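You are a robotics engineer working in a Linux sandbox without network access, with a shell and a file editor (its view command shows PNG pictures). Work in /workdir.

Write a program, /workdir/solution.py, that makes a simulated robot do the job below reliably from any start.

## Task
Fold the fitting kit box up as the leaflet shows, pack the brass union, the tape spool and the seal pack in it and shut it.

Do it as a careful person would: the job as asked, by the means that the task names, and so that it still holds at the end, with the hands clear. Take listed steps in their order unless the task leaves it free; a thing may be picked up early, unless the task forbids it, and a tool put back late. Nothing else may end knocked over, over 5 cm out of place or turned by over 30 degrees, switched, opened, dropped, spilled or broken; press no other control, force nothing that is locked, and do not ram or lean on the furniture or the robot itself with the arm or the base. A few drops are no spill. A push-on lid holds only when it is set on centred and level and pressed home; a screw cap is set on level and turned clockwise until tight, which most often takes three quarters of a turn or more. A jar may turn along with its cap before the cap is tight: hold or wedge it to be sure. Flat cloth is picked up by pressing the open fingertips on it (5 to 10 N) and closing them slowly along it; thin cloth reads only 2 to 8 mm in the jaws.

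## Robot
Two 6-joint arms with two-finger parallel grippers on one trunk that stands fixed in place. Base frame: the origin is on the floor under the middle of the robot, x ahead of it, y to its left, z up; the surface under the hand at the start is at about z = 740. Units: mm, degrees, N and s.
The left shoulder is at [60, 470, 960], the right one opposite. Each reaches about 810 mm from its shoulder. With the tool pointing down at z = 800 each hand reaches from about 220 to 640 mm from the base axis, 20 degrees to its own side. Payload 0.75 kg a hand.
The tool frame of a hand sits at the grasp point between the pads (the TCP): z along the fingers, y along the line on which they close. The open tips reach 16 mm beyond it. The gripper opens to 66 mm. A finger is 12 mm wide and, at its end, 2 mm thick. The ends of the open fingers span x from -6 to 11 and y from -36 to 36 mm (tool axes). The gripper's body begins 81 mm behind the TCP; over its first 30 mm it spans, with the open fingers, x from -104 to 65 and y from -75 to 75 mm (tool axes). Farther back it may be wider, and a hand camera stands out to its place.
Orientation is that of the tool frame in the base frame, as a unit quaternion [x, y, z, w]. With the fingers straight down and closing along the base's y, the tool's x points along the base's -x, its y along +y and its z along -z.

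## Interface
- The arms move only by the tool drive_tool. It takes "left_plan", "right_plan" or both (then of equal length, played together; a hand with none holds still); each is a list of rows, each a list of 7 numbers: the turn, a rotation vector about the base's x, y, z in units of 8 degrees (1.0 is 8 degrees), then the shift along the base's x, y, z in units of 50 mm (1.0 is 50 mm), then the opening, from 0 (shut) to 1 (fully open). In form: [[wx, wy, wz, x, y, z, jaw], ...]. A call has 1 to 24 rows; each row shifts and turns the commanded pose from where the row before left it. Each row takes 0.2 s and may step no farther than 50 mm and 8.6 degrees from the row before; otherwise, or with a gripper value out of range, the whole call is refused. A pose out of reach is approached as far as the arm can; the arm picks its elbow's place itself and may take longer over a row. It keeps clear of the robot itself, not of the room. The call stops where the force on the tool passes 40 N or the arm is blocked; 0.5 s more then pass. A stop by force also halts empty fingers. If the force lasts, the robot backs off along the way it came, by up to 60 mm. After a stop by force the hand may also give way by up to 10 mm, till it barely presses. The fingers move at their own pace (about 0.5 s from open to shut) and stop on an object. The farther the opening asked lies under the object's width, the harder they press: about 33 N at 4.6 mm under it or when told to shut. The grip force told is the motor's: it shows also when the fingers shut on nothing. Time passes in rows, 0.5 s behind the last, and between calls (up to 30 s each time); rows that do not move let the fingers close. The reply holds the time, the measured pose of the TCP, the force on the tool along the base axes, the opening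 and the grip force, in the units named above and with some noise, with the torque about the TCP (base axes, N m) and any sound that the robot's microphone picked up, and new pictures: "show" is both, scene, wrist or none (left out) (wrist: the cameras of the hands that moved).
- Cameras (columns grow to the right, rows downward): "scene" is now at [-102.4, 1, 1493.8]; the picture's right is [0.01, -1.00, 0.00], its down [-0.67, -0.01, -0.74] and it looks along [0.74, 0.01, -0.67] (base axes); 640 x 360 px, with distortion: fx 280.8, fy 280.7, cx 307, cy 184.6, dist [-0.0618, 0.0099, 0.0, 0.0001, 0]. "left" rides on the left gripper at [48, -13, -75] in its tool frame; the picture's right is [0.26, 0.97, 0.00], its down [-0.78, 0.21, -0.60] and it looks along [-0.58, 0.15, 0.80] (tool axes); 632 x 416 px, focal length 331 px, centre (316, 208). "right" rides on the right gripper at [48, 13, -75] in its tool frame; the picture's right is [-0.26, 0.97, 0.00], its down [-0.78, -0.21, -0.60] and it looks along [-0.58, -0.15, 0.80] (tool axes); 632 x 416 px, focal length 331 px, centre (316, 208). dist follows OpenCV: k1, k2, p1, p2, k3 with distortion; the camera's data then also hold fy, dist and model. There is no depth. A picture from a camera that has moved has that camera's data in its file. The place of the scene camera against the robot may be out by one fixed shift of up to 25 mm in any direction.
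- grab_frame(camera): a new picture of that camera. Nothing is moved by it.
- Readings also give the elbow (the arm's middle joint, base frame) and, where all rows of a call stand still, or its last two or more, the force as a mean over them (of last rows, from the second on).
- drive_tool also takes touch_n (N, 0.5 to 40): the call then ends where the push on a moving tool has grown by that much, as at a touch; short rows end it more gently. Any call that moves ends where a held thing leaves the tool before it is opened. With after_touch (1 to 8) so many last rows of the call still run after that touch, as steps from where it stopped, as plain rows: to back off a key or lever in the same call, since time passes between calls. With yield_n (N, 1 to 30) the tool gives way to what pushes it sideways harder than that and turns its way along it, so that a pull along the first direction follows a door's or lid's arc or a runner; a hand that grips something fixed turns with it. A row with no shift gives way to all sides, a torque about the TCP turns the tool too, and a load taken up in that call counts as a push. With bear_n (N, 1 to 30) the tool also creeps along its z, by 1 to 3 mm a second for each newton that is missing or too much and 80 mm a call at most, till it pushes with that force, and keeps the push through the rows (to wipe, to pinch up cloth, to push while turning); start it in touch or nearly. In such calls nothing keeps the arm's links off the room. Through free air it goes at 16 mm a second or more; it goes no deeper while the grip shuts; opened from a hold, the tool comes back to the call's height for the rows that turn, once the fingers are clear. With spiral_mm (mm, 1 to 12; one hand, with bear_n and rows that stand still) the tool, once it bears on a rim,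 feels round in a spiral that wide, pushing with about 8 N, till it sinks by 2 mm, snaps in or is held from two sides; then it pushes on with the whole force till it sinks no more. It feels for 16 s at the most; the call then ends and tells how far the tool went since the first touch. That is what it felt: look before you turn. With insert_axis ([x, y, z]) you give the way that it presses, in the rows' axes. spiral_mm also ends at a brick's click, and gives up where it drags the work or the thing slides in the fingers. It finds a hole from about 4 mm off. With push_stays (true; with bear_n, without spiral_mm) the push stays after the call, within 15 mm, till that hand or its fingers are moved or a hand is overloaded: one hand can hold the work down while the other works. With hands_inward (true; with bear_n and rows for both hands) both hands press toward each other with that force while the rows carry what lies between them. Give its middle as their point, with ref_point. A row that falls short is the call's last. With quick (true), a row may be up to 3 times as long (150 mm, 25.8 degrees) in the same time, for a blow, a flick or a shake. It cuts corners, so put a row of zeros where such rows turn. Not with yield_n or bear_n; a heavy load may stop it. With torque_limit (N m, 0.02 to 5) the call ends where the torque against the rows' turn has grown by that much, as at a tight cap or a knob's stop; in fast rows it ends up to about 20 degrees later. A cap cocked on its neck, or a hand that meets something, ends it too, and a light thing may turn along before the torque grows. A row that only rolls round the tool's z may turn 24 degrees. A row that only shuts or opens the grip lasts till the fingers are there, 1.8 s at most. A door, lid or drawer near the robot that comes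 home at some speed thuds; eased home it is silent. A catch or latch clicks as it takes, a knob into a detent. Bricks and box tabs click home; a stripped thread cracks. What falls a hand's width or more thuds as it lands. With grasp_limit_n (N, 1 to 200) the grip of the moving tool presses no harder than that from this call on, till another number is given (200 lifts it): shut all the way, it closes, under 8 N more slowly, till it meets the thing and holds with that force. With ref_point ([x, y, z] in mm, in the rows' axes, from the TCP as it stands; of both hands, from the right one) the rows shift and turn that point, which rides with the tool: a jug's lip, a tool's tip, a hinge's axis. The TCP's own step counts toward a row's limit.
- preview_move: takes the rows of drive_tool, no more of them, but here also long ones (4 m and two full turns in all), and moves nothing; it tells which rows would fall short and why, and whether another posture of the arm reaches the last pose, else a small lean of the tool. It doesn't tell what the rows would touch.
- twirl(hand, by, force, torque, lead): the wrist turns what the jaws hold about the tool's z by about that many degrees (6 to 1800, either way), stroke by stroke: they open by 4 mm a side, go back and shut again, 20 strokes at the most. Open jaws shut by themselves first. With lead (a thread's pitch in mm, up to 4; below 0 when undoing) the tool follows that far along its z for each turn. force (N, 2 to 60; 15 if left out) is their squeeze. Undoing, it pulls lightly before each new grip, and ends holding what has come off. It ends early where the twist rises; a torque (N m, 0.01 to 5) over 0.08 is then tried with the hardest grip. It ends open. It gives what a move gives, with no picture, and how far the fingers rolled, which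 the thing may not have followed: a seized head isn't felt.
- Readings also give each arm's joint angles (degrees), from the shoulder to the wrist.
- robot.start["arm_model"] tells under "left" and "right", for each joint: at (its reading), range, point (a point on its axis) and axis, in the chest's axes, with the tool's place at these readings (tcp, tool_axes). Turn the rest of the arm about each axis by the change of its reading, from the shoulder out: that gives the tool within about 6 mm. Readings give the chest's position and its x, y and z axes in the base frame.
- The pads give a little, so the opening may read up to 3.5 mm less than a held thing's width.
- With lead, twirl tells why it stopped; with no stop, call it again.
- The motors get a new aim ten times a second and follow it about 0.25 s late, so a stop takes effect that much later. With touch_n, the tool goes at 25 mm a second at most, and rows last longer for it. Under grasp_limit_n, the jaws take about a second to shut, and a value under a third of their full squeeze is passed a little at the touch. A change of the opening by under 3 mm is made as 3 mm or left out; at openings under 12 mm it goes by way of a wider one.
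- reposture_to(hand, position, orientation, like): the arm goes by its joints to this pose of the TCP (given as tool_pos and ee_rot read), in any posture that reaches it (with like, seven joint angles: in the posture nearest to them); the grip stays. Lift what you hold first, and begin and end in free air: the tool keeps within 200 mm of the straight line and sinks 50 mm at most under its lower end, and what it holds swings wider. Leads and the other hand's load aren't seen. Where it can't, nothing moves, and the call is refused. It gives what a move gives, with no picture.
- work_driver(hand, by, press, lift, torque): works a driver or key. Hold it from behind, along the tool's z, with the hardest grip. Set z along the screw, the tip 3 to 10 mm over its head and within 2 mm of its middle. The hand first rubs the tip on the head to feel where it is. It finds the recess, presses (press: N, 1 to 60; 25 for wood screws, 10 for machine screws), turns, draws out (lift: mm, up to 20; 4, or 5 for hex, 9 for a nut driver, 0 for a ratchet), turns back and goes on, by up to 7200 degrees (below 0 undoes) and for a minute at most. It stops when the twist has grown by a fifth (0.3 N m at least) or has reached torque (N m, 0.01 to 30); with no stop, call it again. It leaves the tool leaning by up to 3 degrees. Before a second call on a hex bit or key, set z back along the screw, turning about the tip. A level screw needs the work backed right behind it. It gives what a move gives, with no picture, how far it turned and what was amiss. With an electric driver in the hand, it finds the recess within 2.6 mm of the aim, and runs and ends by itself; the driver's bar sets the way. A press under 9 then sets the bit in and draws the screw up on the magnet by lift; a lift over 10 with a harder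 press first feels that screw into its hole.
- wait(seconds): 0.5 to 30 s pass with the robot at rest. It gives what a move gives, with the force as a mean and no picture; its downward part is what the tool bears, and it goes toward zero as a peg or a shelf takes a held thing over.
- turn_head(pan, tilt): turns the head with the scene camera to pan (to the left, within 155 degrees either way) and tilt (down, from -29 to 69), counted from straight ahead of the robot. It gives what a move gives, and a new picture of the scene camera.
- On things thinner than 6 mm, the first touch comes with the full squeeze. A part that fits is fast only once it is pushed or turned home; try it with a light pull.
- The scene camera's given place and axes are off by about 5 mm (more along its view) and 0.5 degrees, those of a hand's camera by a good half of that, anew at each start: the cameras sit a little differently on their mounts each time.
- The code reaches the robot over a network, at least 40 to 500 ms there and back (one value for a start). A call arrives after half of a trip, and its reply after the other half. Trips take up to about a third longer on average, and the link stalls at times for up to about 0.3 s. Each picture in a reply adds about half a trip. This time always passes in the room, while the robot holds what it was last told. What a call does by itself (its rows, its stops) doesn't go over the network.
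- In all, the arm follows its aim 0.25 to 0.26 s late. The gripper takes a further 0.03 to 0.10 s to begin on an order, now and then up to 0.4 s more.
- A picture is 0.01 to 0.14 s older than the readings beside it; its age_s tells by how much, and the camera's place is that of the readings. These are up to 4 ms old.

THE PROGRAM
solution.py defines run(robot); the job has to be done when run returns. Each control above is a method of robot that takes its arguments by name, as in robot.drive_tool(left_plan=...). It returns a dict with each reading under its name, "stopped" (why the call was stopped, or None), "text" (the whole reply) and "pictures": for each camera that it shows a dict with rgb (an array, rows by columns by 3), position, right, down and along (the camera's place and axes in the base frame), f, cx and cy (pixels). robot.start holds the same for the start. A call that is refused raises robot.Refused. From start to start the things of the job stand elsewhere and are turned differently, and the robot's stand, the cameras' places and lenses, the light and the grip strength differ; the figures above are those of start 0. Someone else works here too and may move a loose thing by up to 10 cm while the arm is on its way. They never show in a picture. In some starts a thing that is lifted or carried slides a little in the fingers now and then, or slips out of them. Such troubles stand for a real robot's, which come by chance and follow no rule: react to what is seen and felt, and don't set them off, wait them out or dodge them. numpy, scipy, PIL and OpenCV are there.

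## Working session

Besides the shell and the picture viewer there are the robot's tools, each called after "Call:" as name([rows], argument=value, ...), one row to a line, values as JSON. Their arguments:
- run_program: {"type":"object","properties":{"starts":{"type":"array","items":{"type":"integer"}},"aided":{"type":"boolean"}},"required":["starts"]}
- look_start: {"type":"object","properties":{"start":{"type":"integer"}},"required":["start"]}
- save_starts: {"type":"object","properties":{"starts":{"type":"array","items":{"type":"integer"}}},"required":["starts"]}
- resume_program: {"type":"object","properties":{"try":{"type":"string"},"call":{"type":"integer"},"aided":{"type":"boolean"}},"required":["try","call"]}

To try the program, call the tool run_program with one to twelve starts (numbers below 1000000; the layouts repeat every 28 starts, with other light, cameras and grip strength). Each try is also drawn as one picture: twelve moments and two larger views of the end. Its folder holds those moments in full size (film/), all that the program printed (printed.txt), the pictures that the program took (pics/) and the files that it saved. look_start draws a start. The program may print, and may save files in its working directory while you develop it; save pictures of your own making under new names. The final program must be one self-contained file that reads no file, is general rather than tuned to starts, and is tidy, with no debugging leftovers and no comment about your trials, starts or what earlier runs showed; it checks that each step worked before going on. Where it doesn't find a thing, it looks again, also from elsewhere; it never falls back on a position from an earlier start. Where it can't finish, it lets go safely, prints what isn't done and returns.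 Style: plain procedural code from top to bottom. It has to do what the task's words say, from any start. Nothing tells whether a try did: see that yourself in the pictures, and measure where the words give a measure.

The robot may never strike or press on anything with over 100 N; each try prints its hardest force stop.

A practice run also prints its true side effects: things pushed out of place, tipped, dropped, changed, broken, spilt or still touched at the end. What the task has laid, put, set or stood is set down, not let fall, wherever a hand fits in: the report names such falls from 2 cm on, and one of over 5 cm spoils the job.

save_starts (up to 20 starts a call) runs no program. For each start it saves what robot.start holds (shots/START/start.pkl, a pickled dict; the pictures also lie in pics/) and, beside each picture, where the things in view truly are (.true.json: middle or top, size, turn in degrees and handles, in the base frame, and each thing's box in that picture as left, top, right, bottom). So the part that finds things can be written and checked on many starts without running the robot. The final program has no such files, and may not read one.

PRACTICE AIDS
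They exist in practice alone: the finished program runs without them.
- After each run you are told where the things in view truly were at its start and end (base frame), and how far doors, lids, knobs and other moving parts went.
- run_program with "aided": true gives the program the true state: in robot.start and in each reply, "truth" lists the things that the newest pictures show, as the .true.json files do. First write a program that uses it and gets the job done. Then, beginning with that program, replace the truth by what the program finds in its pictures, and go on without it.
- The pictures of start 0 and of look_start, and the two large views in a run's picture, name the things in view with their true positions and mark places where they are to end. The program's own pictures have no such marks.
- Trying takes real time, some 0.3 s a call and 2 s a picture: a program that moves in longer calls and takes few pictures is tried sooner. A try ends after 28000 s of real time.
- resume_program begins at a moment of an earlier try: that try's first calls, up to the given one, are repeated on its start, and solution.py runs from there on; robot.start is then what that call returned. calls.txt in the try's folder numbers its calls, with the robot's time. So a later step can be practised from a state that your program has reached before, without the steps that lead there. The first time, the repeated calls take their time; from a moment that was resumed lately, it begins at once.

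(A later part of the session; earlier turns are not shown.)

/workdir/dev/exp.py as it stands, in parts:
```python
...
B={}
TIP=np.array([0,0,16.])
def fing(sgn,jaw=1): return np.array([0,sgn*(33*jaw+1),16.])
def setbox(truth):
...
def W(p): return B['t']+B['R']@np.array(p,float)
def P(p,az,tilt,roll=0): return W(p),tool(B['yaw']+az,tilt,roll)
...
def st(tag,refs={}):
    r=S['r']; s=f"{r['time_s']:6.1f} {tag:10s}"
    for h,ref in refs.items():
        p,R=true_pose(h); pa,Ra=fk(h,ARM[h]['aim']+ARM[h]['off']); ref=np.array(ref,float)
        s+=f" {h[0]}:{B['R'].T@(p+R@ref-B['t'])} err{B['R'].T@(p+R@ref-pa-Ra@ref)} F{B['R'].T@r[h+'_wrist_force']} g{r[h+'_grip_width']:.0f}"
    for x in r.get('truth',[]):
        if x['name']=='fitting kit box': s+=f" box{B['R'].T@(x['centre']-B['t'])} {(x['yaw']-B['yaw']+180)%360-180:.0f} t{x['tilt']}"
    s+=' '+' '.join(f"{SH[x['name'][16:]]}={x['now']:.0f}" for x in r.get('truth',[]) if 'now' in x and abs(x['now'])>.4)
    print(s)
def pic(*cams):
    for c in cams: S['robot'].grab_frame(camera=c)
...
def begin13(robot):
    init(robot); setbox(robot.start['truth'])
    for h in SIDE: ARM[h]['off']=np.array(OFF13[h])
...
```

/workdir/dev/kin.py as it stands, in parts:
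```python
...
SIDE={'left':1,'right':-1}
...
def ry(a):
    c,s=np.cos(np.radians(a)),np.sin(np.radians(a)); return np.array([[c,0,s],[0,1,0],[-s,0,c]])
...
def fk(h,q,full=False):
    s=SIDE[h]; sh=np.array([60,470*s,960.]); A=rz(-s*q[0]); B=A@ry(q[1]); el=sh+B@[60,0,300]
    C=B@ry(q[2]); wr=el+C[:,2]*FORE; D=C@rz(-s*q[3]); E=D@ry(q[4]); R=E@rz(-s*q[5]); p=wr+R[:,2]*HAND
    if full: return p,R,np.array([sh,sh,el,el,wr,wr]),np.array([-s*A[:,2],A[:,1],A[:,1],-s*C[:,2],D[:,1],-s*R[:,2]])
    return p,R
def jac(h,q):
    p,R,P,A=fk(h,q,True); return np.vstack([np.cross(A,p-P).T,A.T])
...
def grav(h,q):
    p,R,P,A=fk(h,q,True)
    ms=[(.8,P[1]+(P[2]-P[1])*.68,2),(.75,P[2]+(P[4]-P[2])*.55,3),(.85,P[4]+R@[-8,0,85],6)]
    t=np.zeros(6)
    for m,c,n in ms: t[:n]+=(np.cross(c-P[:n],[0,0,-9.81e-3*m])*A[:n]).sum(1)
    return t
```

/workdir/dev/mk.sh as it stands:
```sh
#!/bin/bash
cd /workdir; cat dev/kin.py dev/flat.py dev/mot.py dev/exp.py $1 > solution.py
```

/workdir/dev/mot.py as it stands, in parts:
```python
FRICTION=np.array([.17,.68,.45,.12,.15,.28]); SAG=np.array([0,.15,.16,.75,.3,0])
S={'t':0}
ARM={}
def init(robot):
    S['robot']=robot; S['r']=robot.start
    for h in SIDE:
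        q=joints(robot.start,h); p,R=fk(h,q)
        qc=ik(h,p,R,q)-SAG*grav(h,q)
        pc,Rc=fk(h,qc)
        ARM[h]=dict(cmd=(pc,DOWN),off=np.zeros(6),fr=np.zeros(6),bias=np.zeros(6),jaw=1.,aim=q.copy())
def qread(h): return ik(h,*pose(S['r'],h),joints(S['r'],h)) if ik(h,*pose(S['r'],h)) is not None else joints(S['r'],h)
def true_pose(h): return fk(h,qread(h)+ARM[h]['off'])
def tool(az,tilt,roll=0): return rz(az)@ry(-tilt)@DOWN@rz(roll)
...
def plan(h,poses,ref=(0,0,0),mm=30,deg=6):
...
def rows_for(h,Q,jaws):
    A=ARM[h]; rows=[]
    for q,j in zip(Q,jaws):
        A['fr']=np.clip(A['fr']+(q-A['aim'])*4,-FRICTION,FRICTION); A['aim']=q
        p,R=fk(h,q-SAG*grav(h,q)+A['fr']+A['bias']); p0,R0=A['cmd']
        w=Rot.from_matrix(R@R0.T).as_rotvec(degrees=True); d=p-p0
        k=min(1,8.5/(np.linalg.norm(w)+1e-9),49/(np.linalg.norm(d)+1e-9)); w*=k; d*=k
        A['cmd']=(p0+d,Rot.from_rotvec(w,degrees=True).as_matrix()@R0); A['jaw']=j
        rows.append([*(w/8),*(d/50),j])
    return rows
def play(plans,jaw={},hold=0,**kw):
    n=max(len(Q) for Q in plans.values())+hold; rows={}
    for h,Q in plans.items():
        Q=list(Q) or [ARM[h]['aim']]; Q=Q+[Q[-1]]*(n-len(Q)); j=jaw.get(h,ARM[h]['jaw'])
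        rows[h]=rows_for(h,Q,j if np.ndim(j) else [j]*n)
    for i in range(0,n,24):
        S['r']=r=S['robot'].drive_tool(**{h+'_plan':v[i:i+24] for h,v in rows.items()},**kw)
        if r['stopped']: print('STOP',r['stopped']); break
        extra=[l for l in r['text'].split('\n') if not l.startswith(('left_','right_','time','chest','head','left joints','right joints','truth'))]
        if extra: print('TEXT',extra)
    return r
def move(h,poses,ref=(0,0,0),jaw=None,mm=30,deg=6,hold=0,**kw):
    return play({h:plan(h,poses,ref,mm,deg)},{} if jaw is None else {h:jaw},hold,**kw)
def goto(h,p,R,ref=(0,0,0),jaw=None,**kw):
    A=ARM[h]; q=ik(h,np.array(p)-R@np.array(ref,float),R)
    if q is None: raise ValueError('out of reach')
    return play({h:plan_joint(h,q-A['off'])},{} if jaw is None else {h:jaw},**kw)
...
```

View /workdir/tmp/a.png

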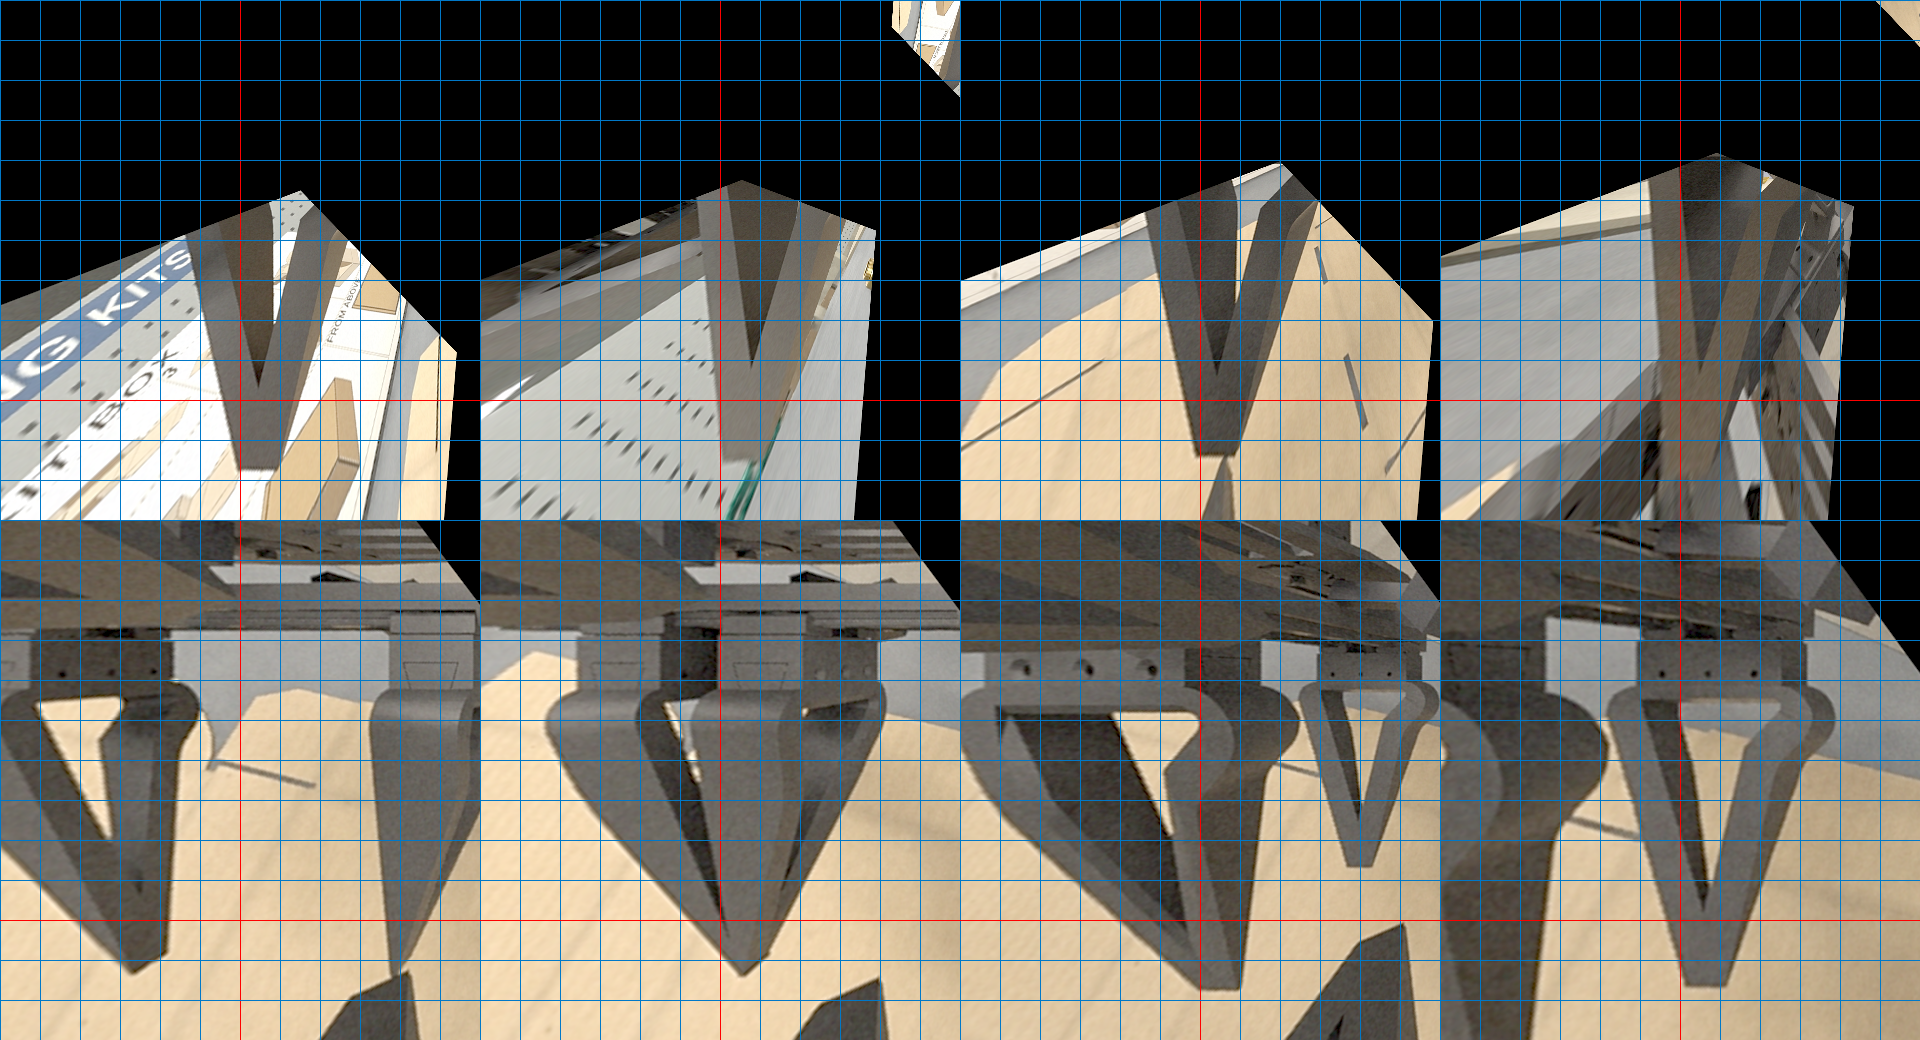

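```bash
cd /workdir; python3 - <<'EOF'
s=open('dev/mot.py').read()
s=s.replace("S={'t':0}","S={'t':0,'log':[]}\nKP=np.array([43,265,227,10,37,10.])")
s=s.replace("jaw=1.,aim=q.copy())","jaw=1.,aim=q.copy(),push=np.zeros(3),ref=np.array([5,0,16.]))")
s=s.replace("""        A['fr']=np.clip(A['fr']+(q-A['aim'])*4,-FRICTION,FRICTION); A['aim']=q
        p,R=fk(h,q-SAG*grav(h,q)+A['fr']+A['bias']); p0,R0=A['cmd']""","""        A['fr']=np.clip(A['fr']+(q-A['aim'])*4,-FRICTION,FRICTION); A['aim']=q
        tau=jac(h,q).T@np.r_[A['push'],np.cross(fk(h,q)[1]@A['ref'],A['push'])]/1000
        A['qc']=q-SAG*grav(h,q)+A['fr']+A['bias']+np.degrees(tau/KP)
        p,R=fk(h,A['qc']); p0,R0=A['cmd']""")
s=s.replace("        if r['stopped']: print","        S['log'].append((r,{h:dict(ARM[h]) for h in SIDE}))\n        if r['stopped']: print")
open('dev/mot.py','w').write(s)
s=open('dev/exp.py').read()
s=s.replace("TIP=np.array([0,0,16.])","TIP=np.array([5,0,16.])").replace("def fing(sgn,jaw=1): return np.array([0,sgn*(33*jaw+1),16.])","def fing(sgn,jaw=1,x=5): return np.array([x,sgn*(33*jaw),16.])")
s=s.replace("    print(s)\n","    print(s.replace('  ',' ').replace('  ',' '))\n")
s+='''
def PR(p,R): return W(p),B['R']@R
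def push(h,F,ref=None):
    ARM[h]['push']=B['R']@np.array(F,float)
    if ref is not None: ARM[h]['ref']=np.array(ref,float)
def savelog(): pickle.dump(S['log'],open('log.pkl','wb'))
'''
open('dev/exp.py','w').write(s)
EOF
cat > dev/e3.py <<'EOF'
def run(robot):
    begin13(robot)
    C=np.array([10,0,16.])
    goto('right',*P((-20,60,40),-120,30,0),C,jaw=0)
    move('right',[P((-20,60,4),-120,30,0)],C,mm=10); st('r',{'right':C})
    for f in (3,6,10,14):
        push('right',(0,0,-f),C); play({'right':[]},hold=1); st(f'f{f}',{'right':C})
    R=ry(15)@tool(90,30,0); sg=1 if R[0,1]>0 else -1; L=fing(sg,1,10); print(sg,R)
    goto('left',*PR((139,-40,40),R),L,jaw=1)
    move('left',[PR((138,-40,1),R)],L,mm=10); st('l',{'left':L})
    push('left',(0,0,-1.5),L); move('left',[PR((138,-40,0),R)],L,hold=1); st('l',{'left':L})
    move('left',[PR((132,-40,0),R)],L,mm=3); st('l',{'left':L})
    for f in (1,2,3,4):
        push('left',(-f,0,-1.5),L); play({'left':[]},hold=1); st(f'f{f}',{'left':L})
    pic('left')
    push('left',(-3,0,0),L)
    for a in (0,3,6,10,15,20,30):
        move('left',[PR((81.5+51*np.cos(np.radians(a)),-40,51*np.sin(np.radians(a))),R)],L,mm=2); st(f'a{a}',{'left':L})
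    pic('left','right')
    push('left',(0,0,0),L); move('left',[PR((145,-40,25),R)],L,mm=10); st('back',{'left':L})
    robot.wait(seconds=5); pic('scene'); play({'left':[]},hold=1); st('later',{'right':C})
    savelog()
EOF
dev/mk.sh dev/e3.py
```

```text
(no output)
```

Call:
run_program(starts=[13], aided=true)

```text
start 13: the program ran to its end; ended at 40 s after 28 calls; force stops 0; side effects: kit box is still touched; picture: runs/008_start13/film.png
truly, at the start (base frame, mm): fitting kit box middle [434.0, 18.0, 741.0], turned -168.0 degrees; brass union middle [547.0, 306.0, 752.0], turned -64.0 degrees; fitting kit box inside top [435.0, 16.0, 743.0], turned -168.0 degrees; tape spool middle [466.0, 386.0, 749.0], turned 74.0 degrees; seal pack middle [347.0, -353.0, 751.0], turned 55.0 degrees; fitting kit box right back ear middle [351.0, -109.0, 741.0], turned to 0.0 degrees (shut 90.0, open 0.0); fitting kit box right front ear middle [308.0, 101.0, 741.0], turned to -0.0 degrees (shut 90.0, open 0.0); fitting kit box right lid wing middle [383.0, -210.0, 741.0], turned to 0.0 degrees (shut 90.0, open 0.0); fitting kit box inner wall middle [401.0, 179.0, 741.0], turned to -0.0 degrees (shut 90.0, open 0.0); fitting kit box wall top middle [407.0, 151.0, 741.0], turned to -0.0 degrees (shut 90.0, open 0.0); fitting kit box right side middle [329.0, -4.0, 741.0], turned to -0.0 degrees (shut 90.0, open 0.0); fitting kit box front wall middle [412.0, 123.0, 741.0], turned to -0.0 degrees (shut 90.0, open 0.0); fitting kit box back wall middle [456.0, -87.0, 741.0], turned to -0.0 degrees (shut 90.0, open 0.0); fitting kit box lid middle [477.0, -187.0, 741.0], turned to 0.0 degrees (shut 90.0, open 0.0); fitting kit box left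 front ear middle [517.0, 145.0, 741.0], turned to -0.0 degrees (shut 90.0, open 0.0); fitting kit box lid flap middle [497.0, -283.0, 741.0], turned to 0.0 degrees (shut 90.0, open 0.0)
truly, at the end (base frame, mm): fitting kit box middle [437.0, 19.0, 741.0], turned -169.0 degrees; brass union middle [547.0, 306.0, 752.0], turned -64.0 degrees; fitting kit box inside top [437.0, 17.0, 743.0], turned -169.0 degrees; seal pack middle [347.0, -353.0, 751.0], turned 55.0 degrees; fitting kit box back wall middle [457.0, -87.0, 741.0], turned to 0.1 degrees (shut 90.0, open 0.0); fitting kit box right side middle [331.0, -2.0, 742.0], turned to 0.6 degrees (shut 90.0, open 0.0); fitting kit box right front ear middle [311.0, 103.0, 742.0], turned to -0.0 degrees (shut 90.0, open 0.0); fitting kit box left back ear middle [562.0, -65.0, 742.0], turned to 0.1 degrees (shut 90.0, open 0.0); fitting kit box left side middle [542.0, 40.0, 742.0], turned to 0.1 degrees (shut 90.0, open 0.0); fitting kit box right back ear middle [352.0, -107.0, 742.0], turned to 0.0 degrees (shut 90.0, open 0.0); fitting kit box front wall middle [416.0, 124.0, 742.0], turned to 0.0 degrees (shut 90.0, open 0.0); fitting kit box lid middle [477.0, -187.0, 742.0], turned to -0.1 degrees (shut 90.0, open 0.0); fitting kit box wall top middle [410.0, 152.0, 742.0], turned to -0.0 degrees (shut 90.0, open 0.0); fitting kit box left lid wing middle [573.0, -171.0, 742.0], turned to 0.0 degrees (shut 90.0, open 0.0); fitting kit box inner wall middle [404.0, 180.0, 742.0], turned to -0.0 degrees (shut 90.0, open 0.0); fitting kit box left front ear middle [521.0, 145.0, 742.0], turned to -0.0 degrees (shut 90.0, open 0.0)
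truly, parts that move: fitting kit box right back ear turns from 90 (shut) to 0 (open) degrees: 0 at the start, 0 to 0.1 on the way, 0 at the end; fitting kit box right front ear turns from 90 (shut) to 0 (open) degrees: -0 at the start, -0 to -0 on the way, -0 at the end; fitting kit box right lid wing turns from 90 (shut) to 0 (open) degrees: 0 at the start, 0 to 0 on the way, -0 at the end; fitting kit box inner wall turns from 90 (shut) to 0 (open) degrees: -0 at the start, -0 to -0 on the way, -0 at the end; fitting kit box wall top turns from 90 (shut) to 0 (open) degrees: -0 at the start, -0 to -0 on the way, -0 at the end; fitting kit box right side turns from 90 (shut) to 0 (open) degrees: -0 at the start, -0 to 3.6 on the way, 0.6 at the end; fitting kit box front wall turns from 90 (shut) to 0 (open) degrees: -0 at the start, -0 to -0 on the way, 0 at the end; fitting kit box back wall turns from 90 (shut) to 0 (open) degrees: -0 at the start, -0 to 0.1 on the way, 0.1 at the end
 5.3 r   r:[-19.9 61.1 4.7] err[0.1 1.1 0.7] F[8.3 5.2 5.7] g0 box[-0.8 -0.1 1. ] 0 t0 
 6.2 f3   r:[-21.9 60.8 4.6] err[-1.9 0.8 0.6] F[5.9 2.2 6.4] g0 box[-1. -1. 1.] 0 t0 
 7.2 f6   r:[-22.1 60.8 4.5] err[-2.1 0.8 0.5] F[6.7 2.3 9.3] g0 box[-1. -1. 1.] 0 t0 
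 8.2 f10  r:[-22.1 60.9 4.4] err[-2.1 0.9 0.4] F[ 1.5 1.1 14. ] g0 box[-1. -1. 1.] 0 t0 
 9.2 f14  r:[-22.2 61. 4.4] err[-2.2 1. 0.4] F[ 4.4 0.6 15.6] g0 box[-1. -1. 1.] 0 t0 
-1 [[-0.1 -1.  -0.2]
 [-0.9  0.   0.5]
 [-0.5  0.3 -0.8]]
 14.6 l   l:[139.7 -40.2 0.3] err[ 1.7 -0.2 -0.7] F[ 0.9 -6.8 6.2] g66 box[-1. -1. 1.] 0 t0 
 15.8 l   l:[139.5 -39.3 0.2] err[1.5 0.7 0.2] F[ 3.5 -9.2 10.7] g66 box[-1. -1. 1.] 0 t0 
 16.9 l   l:[139.1 -38.8 0.1] err[7.1 1.2 0.1] F[ 5.3 -8.6 8.7] g66 box[-1. -1. 1.] 0 t0 
 17.9 f1   l:[138.6 -38.6 0. ] err[6.6 1.4 0. ] F[ 5.7 -6.7 7.9] g66 box[-1. -1. 1.] 0 t0 
 18.9 f2   l:[136.5 -38.4 0.1] err[4.5 1.6 0.1] F[ 5.7 -7.1 9.5] g66 box[-1. -1. 1.] 0 t0 
 20.0 f3   l:[132.8 -38.8 -0. ] err[ 0.8 1.2 -0. ] F[ 6.3 -5.7 6.9] g66 box[-1. -1. 1.] 0 t0 
 21.0 f4   l:[129.9 -39.1 -0.1] err[-2.1 0.9 -0.1] F[ 8.2 -3.1 8.7] g66 box[-1.7 0.2 1. ] 0 t0 
 22.4 a0   l:[129.8 -39. 0. ] err[-2.7 1. 0. ] F[ 5.5 -4.1 5.6] g66 box[-1.7 0.2 1. ] 0 t0 
 23.5 a3   l:[129.6 -39.3 1.6] err[-2.8 0.7 -1. ] F[ 1.3 8.6 -8.2] g66 box[-1.9 -0.8 1. ] -1 t0 rs=2
 24.7 a6   l:[129.5 -39.6 3.4] err[-2.7 0.4 -2. ] F[ 3.2 8.4 -7.3] g66 box[-1.9 -0.8 1. ] -1 t0 rs=4
 25.9 a10  l:[119.5 -42.9 8.3] err[-12.2 -2.9 -0.6] F[-1. 3.8 -5.5] g66 box[-2.9 -0.6 1. ] -1 t0 rs=1
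 27.3 a15  l:[114.3 -46. 11.5] err[-16.5 -6. -1.7] F[ 0. 0.2 -6. ] g66 box[-2.9 -0.6 1. ] -1 t0 rs=1
 28.7 a20  l:[113.6 -44.7 17.1] err[-15.8 -4.7 -0.3] F[-0.3 0.4 -5.8] g66 box[-2.9 -0.6 1. ] -1 t0 rs=1
 30.4 a30  l:[110.7 -45.9 24.2] err[-15. -5.9 -1.3] F[ 0.3 -0.4 -5.7] g66 box[-2.9 -0.6 1. ] -1 t0 rs=1
 32.5 back  l:[146. -41.1 22.5] err[ 1. -1.1 -2.5] F[-1. 6.5 -6.4] g66 box[-2.9 -0.6 1. ] -1 t0 rs=1
 39.7 later  r:[-22.6 61.6 4.2] err[-2.6 1.6 0.2] F[-0.2 -0.2 15.8] g0 box[-2.9 -0.6 1. ] -1 t0 rs=1
```

```bash
cd /workdir; head -22 $(ls -d runs/* | tail -1)/printed.txt
```

```text
 5.3 r   r:[-19.9 61.1 4.7] err[0.1 1.1 0.7] F[8.3 5.2 5.7] g0 box[-0.8 -0.1 1. ] 0 t0 
 6.2 f3   r:[-21.9 60.8 4.6] err[-1.9 0.8 0.6] F[5.9 2.2 6.4] g0 box[-1. -1. 1.] 0 t0 
 7.2 f6   r:[-22.1 60.8 4.5] err[-2.1 0.8 0.5] F[6.7 2.3 9.3] g0 box[-1. -1. 1.] 0 t0 
 8.2 f10  r:[-22.1 60.9 4.4] err[-2.1 0.9 0.4] F[ 1.5 1.1 14. ] g0 box[-1. -1. 1.] 0 t0 
 9.2 f14  r:[-22.2 61. 4.4] err[-2.2 1. 0.4] F[ 4.4 0.6 15.6] g0 box[-1. -1. 1.] 0 t0 
-1 [[-0.1 -1.  -0.2]
 [-0.9  0.   0.5]
 [-0.5  0.3 -0.8]]
 14.6 l   l:[139.7 -40.2 0.3] err[ 1.7 -0.2 -0.7] F[ 0.9 -6.8 6.2] g66 box[-1. -1. 1.] 0 t0 
 15.8 l   l:[139.5 -39.3 0.2] err[1.5 0.7 0.2] F[ 3.5 -9.2 10.7] g66 box[-1. -1. 1.] 0 t0 
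 16.9 l   l:[139.1 -38.8 0.1] err[7.1 1.2 0.1] F[ 5.3 -8.6 8.7] g66 box[-1. -1. 1.] 0 t0 
 17.9 f1   l:[138.6 -38.6 0. ] err[6.6 1.4 0. ] F[ 5.7 -6.7 7.9] g66 box[-1. -1. 1.] 0 t0 
 18.9 f2   l:[136.5 -38.4 0.1] err[4.5 1.6 0.1] F[ 5.7 -7.1 9.5] g66 box[-1. -1. 1.] 0 t0 
 20.0 f3   l:[132.8 -38.8 -0. ] err[ 0.8 1.2 -0. ] F[ 6.3 -5.7 6.9] g66 box[-1. -1. 1.] 0 t0 
 21.0 f4   l:[129.9 -39.1 -0.1] err[-2.1 0.9 -0.1] F[ 8.2 -3.1 8.7] g66 box[-1.7 0.2 1. ] 0 t0 
 22.4 a0   l:[129.8 -39. 0. ] err[-2.7 1. 0. ] F[ 5.5 -4.1 5.6] g66 box[-1.7 0.2 1. ] 0 t0 
 23.5 a3   l:[129.6 -39.3 1.6] err[-2.8 0.7 -1. ] F[ 1.3 8.6 -8.2] g66 box[-1.9 -0.8 1. ] -1 t0 rs=2
 24.7 a6   l:[129.5 -39.6 3.4] err[-2.7 0.4 -2. ] F[ 3.2 8.4 -7.3] g66 box[-1.9 -0.8 1. ] -1 t0 rs=4
 25.9 a10  l:[119.5 -42.9 8.3] err[-12.2 -2.9 -0.6] F[-1. 3.8 -5.5] g66 box[-2.9 -0.6 1. ] -1 t0 rs=1
 27.3 a15  l:[114.3 -46. 11.5] err[-16.5 -6. -1.7] F[ 0. 0.2 -6. ] g66 box[-2.9 -0.6 1. ] -1 t0 rs=1
 28.7 a20  l:[113.6 -44.7 17.1] err[-15.8 -4.7 -0.3] F[-0.3 0.4 -5.8] g66 box[-2.9 -0.6 1. ] -1 t0 rs=1
 30.4 a30  l:[110.7 -45.9 24.2] err[-15. -5.9 -1.3] F[ 0.3 -0.4 -5.7] g66 box[-2.9 -0.6 1. ] -1 t0 rs=1
```

```bash
cd /workdir; cat > dev/e4.py <<'EOF'
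def run(robot):
    begin13(robot)
    C=np.array([10,0,16.])
    goto('right',*P((0,20,40),-115,35,0),C,jaw=0)
    move('right',[P((0,20,4),-115,35,0)],C,mm=10)
    push('right',(0,0,-22),C); play({'right':[]},hold=1); st(f'f',{'right':C})
    for al,F in ((15,8),(0,8)):
        R=ry(al)@tool(90,30,0); sg=1 if R[0,1]>0 else -1; L=fing(sg,1,10)
        goto('left',*PR((139,-20,40),R),L,jaw=1)
        move('left',[PR((136,-20,0.5),R)],L,mm=10); st('l',{'left':L})
        move('left',[PR((131,-20,0),R)],L,mm=3)
        for f in (F/2,F):
            push('left',(-f,0,0),L); push('right',(f*.6,0,-22)); play({'left':[],'right':[]},hold=1); st(f'f{f}',{'left':L})
        for a in (3,6,10,15,20,30,40):
            c,s=np.cos(np.radians(a)),np.sin(np.radians(a))
            push('left',(-F*c,0,-F*s+1.5),L)
            move('left',[PR((80+51*c,-20,51*s),R)],L,mm=2); st(f'a{a}',{'left':L})
            if true_pose('left')[0][2]>800: break
        pic('left')
        push('left',(0,0,0),L); push('right',(0,0,-22)); play({'left':plan('left',[PR((150,-20,40),R)],L,mm=10),'right':[]}); st('back',{'left':L})
        robot.wait(seconds=5); pic('scene'); play({'left':[]},hold=1); st('later',{'right':C})
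    savelog()
EOF
dev/mk.sh dev/e4.py
```

```text
(no output)
```

Call:
run_program(starts=[13], aided=true)

```text
start 13: the program ran to its end; ended at 60 s after 37 calls; force stops 0; side effects: kit box is still touched; picture: runs/009_start13/film.png
truly, at the start (base frame, mm): fitting kit box middle [434.0, 18.0, 741.0], turned -168.0 degrees; brass union middle [547.0, 306.0, 752.0], turned -64.0 degrees; fitting kit box inside top [435.0, 16.0, 743.0], turned -168.0 degrees; tape spool middle [466.0, 386.0, 749.0], turned 74.0 degrees; seal pack middle [347.0, -353.0, 751.0], turned 55.0 degrees; fitting kit box right back ear middle [351.0, -109.0, 741.0], turned to 0.0 degrees (shut 90.0, open 0.0); fitting kit box right front ear middle [308.0, 101.0, 741.0], turned to -0.0 degrees (shut 90.0, open 0.0); fitting kit box right lid wing middle [383.0, -210.0, 741.0], turned to 0.0 degrees (shut 90.0, open 0.0); fitting kit box inner wall middle [401.0, 179.0, 741.0], turned to -0.0 degrees (shut 90.0, open 0.0); fitting kit box wall top middle [407.0, 151.0, 741.0], turned to -0.0 degrees (shut 90.0, open 0.0); fitting kit box right side middle [329.0, -4.0, 741.0], turned to -0.0 degrees (shut 90.0, open 0.0); fitting kit box front wall middle [412.0, 123.0, 741.0], turned to -0.0 degrees (shut 90.0, open 0.0); fitting kit box back wall middle [456.0, -87.0, 741.0], turned to -0.0 degrees (shut 90.0, open 0.0); fitting kit box lid middle [477.0, -187.0, 741.0], turned to 0.0 degrees (shut 90.0, open 0.0); fitting kit box left front ear middle [517.0, 145.0, 741.0], turned to -0.0 degrees (shut 90.0, open 0.0); fitting kit box lid flap middle [497.0, -283.0, 741.0], turned to 0.0 degrees (shut 90.0, open 0.0)
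truly, at the end (base frame, mm): fitting kit box middle [436.0, 18.0, 741.0], turned -170.0 degrees; brass union middle [547.0, 306.0, 752.0], turned -64.0 degrees; fitting kit box inside top [437.0, 16.0, 743.0], turned -170.0 degrees; tape spool middle [466.0, 386.0, 749.0], turned 74.0 degrees; seal pack middle [347.0, -353.0, 751.0], turned 55.0 degrees; fitting kit box right side middle [331.0, 0.0, 747.0], turned to 12.4 degrees (shut 90.0, open 0.0); fitting kit box back wall middle [454.0, -88.0, 741.0], turned to 0.1 degrees (shut 90.0, open 0.0); fitting kit box right front ear middle [313.0, 106.0, 747.0], turned to -0.0 degrees (shut 90.0, open 0.0); fitting kit box left side middle [542.0, 36.0, 742.0], turned to 0.1 degrees (shut 90.0, open 0.0); fitting kit box front wall middle [418.0, 123.0, 742.0], turned to 0.1 degrees (shut 90.0, open 0.0); fitting kit box right back ear middle [349.0, -105.0, 747.0], turned to 0.0 degrees (shut 90.0, open 0.0); fitting kit box left back ear middle [560.0, -70.0, 742.0], turned to 0.1 degrees (shut 90.0, open 0.0); fitting kit box wall top middle [413.0, 152.0, 742.0], turned to -0.0 degrees (shut 90.0, open 0.0); fitting kit box left front ear middle [524.0, 142.0, 742.0], turned to -0.0 degrees (shut 90.0, open 0.0); fitting kit box inner wall middle [409.0, 180.0, 742.0], turned to -0.0 degrees (shut 90.0, open 0.0); fitting kit box lid middle [471.0, -189.0, 742.0], turned to -0.1 degrees (shut 90.0, open 0.0)
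truly, parts that move: fitting kit box right back ear turns from 90 (shut) to 0 (open) degrees: 0 at the start, 0 to 0 on the way, 0 at the end; fitting kit box right front ear turns from 90 (shut) to 0 (open) degrees: -0 at the start, -0 to -0 on the way, -0 at the end; fitting kit box right lid wing turns from 90 (shut) to 0 (open) degrees: 0 at the start, 0 to 0 on the way, 0 at the end; fitting kit box inner wall turns from 90 (shut) to 0 (open) degrees: -0 at the start, -0 to -0 on the way, -0 at the end; fitting kit box wall top turns from 90 (shut) to 0 (open) degrees: -0 at the start, -0 to -0 on the way, -0 at the end; fitting kit box right side turns from 90 (shut) to 0 (open) degrees: -0 at the start, -0 to 34.6 on the way, 12.4 at the end; fitting kit box front wall turns from 90 (shut) to 0 (open) degrees: -0 at the start, -0 to 0.1 on the way, 0.1 at the end; fitting kit box back wall turns from 90 (shut) to 0 (open) degrees: -0 at the start, -0 to 0.1 on the way, 0.1 at the end
 r:[ 0.2 19.4 3.9] err[ 0.2 -0.6 -0.1] F[-0.4 -2.9 20.3] g0 box[ 0.2 -0.3 1. ] 0 t0 
 11.9 l   l:[137. -19.4 0.3] err[ 1. 0.6 -0.2] F[ 0.6 -4.9 4.3] g66 box[ 0.2 -0.3 1. ] 0 t0 
 14.1 f4.0  l:[131.5 -18.7 0.1] err[0.5 1.3 0.1] F[ 9. -7.1 10. ] g66 box[ 0.2 -0.3 1. ] 0 t0 
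 15.1 f8   l:[131.2 -18.7 -0. ] err[ 0.2 1.3 -0. ] F[17.5 -7.1 9. ] g66 box[ 0.2 -0.3 1. ] 0 t0 
 16.3 a3   l:[131.5 -19.3 1.3] err[ 0.6 0.7 -1.3] F[11.9 4.1 -5.6] g66 box[ 0.2 -0.3 1. ] 0 t0 rs=1
 17.4 a6   l:[131.1 -19.3 2.6] err[ 0.4 0.7 -2.8] F[12.3 8.6 -7. ] g66 box[-0.8 -0.1 1. ] -1 t0 rs=3
 18.6 a10  l:[131.1 -19.5 5.6] err[ 0.9 0.5 -3.2] F[12.9 6.4 -5.7] g66 box[-0.8 -0.1 1. ] -1 t0 rs=6
 20.0 a15  l:[130.2 -19.8 10.4] err[ 1. 0.2 -2.8] F[12.2 5.8 -7.2] g66 box[-0.8 -0.1 1. ] -1 t0 rs=12
 21.4 a20  l:[129. -20.2 13.7] err[ 1.1 -0.2 -3.8] F[11.8 5.7 -6.6] g66 box[-0.8 -0.1 1. ] -1 t0 rs=16
 23.1 a30  l:[ 78.3 -39.4 22. ] err[-45.8 -19.4 -3.5] F[-0. -0.6 -5.9] g66 box[-0.8 -0.1 1. ] -1 t0 rs=3
 24.9 a40  l:[ 82.3 -38.6 25.3] err[-36.7 -18.6 -7.5] F[ 1.2 -1.8 -5.7] g66 box[-0.8 -0.1 1. ] -1 t0 rs=3
 27.0 back  l:[150.3 -20.2 37.9] err[ 0.3 -0.2 -2.1] F[-3.6 7.7 -5.9] g66 box[-0.8 -0.1 1. ] -1 t0 rs=3
 34.2 later  r:[ 1.7 20.2 3.8] err[ 1.7 0.2 -0.2] F[-2.7 -3.6 23.7] g0 box[-0.8 -0.1 1. ] -1 t0 rs=3
 37.1 l   l:[137.3 -18.5 2.1] err[1.3 1.5 1.6] F[ 4.7 -7.4 8.2] g66 box[-0.8 -0.1 1. ] -1 t0 rs=3
 39.4 f4.0  l:[131.5 -17.9 1.3] err[0.5 2.1 1.3] F[12.2 -7.2 7.1] g66 box[-0.8 -0.1 1. ] -1 t0 rs=3
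 40.3 f8   l:[130.9 -18.2 0.7] err[-0.1 1.8 0.7] F[18.9 -5.1 4.9] g66 box[-0.8 -0.1 1. ] -1 t0 rs=2
 41.5 a3   l:[130.4 -18.5 1.2] err[-0.6 1.5 -1.5] F[14.8 3.7 -6.6] g66 box[-1.5 1.1 1. ] -1 t0 rs=2
 42.7 a6   l:[130.4 -18.9 1.7] err[-0.3 1.1 -3.6] F[11.8 7.2 -5.9] g66 box[-1.5 1.1 1. ] -1 t0 rs=3
 43.9 a10  l:[129.6 -18.3 6.3] err[-0.6 1.7 -2.5] F[14. 5. -7.9] g66 box[-1.5 1.1 1. ] -1 t0 rs=8
 45.3 a15  l:[129.3 -18.9 9.9] err[ 0.1 1.1 -3.3] F[14.2 3.3 -6.4] g66 box[-1.5 1.1 1. ] -2 t0 rs=12
 46.7 a20  l:[128.4 -18.9 13. ] err[ 0.5 1.1 -4.4] F[13.2 4.5 -7.5] g66 box[-1.5 1.1 1. ] -2 t0 rs=16
 48.5 a30  l:[125.4 -20.3 19.9] err[ 1.2 -0.3 -5.6] F[11. 4.9 -6.3] g66 box[-1.7 0.2 1. ] -2 t0 rs=24
 50.3 a40  l:[121.3 -20.4 27.9] err[ 2.3 -0.4 -4.9] F[12.7 1.5 -4.4] g66 box[-1.7 0.2 1. ] -2 t0 rs=34
 52.4 back  l:[150. -21.2 38.4] err[ 0. -1.2 -1.6] F[-3.3 8.6 -4.3] g66 box[-1.7 0.2 1. ] -2 t0 rs=12
 59.6 later  r:[ 1.8 20.6 3.8] err[ 1.8 0.6 -0.2] F[ 2.3 -0.8 24.8] g0 box[-1.7 0.2 1. ] -2 t0 rs=12
```

```bash
cd /workdir; head -14 $(ls -d runs/* | tail -1)/printed.txt
```

```text
 6.8 f   r:[ 0.2 19.4 3.9] err[ 0.2 -0.6 -0.1] F[-0.4 -2.9 20.3] g0 box[ 0.2 -0.3 1. ] 0 t0 
 11.9 l   l:[137. -19.4 0.3] err[ 1. 0.6 -0.2] F[ 0.6 -4.9 4.3] g66 box[ 0.2 -0.3 1. ] 0 t0 
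 14.1 f4.0  l:[131.5 -18.7 0.1] err[0.5 1.3 0.1] F[ 9. -7.1 10. ] g66 box[ 0.2 -0.3 1. ] 0 t0 
 15.1 f8   l:[131.2 -18.7 -0. ] err[ 0.2 1.3 -0. ] F[17.5 -7.1 9. ] g66 box[ 0.2 -0.3 1. ] 0 t0 
 16.3 a3   l:[131.5 -19.3 1.3] err[ 0.6 0.7 -1.3] F[11.9 4.1 -5.6] g66 box[ 0.2 -0.3 1. ] 0 t0 rs=1
 17.4 a6   l:[131.1 -19.3 2.6] err[ 0.4 0.7 -2.8] F[12.3 8.6 -7. ] g66 box[-0.8 -0.1 1. ] -1 t0 rs=3
 18.6 a10  l:[131.1 -19.5 5.6] err[ 0.9 0.5 -3.2] F[12.9 6.4 -5.7] g66 box[-0.8 -0.1 1. ] -1 t0 rs=6
 20.0 a15  l:[130.2 -19.8 10.4] err[ 1. 0.2 -2.8] F[12.2 5.8 -7.2] g66 box[-0.8 -0.1 1. ] -1 t0 rs=12
 21.4 a20  l:[129. -20.2 13.7] err[ 1.1 -0.2 -3.8] F[11.8 5.7 -6.6] g66 box[-0.8 -0.1 1. ] -1 t0 rs=16
 23.1 a30  l:[ 78.3 -39.4 22. ] err[-45.8 -19.4 -3.5] F[-0. -0.6 -5.9] g66 box[-0.8 -0.1 1. ] -1 t0 rs=3
 24.9 a40  l:[ 82.3 -38.6 25.3] err[-36.7 -18.6 -7.5] F[ 1.2 -1.8 -5.7] g66 box[-0.8 -0.1 1. ] -1 t0 rs=3
 27.0 back  l:[150.3 -20.2 37.9] err[ 0.3 -0.2 -2.1] F[-3.6 7.7 -5.9] g66 box[-0.8 -0.1 1. ] -1 t0 rs=3
 34.2 later  r:[ 1.7 20.2 3.8] err[ 1.7 0.2 -0.2] F[-2.7 -3.6 23.7] g0 box[-0.8 -0.1 1. ] -1 t0 rs=3
 37.1 l   l:[137.3 -18.5 2.1] err[1.3 1.5 1.6] F[ 4.7 -7.4 8.2] g66 box[-0.8 -0.1 1. ] -1 t0 rs=3
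```

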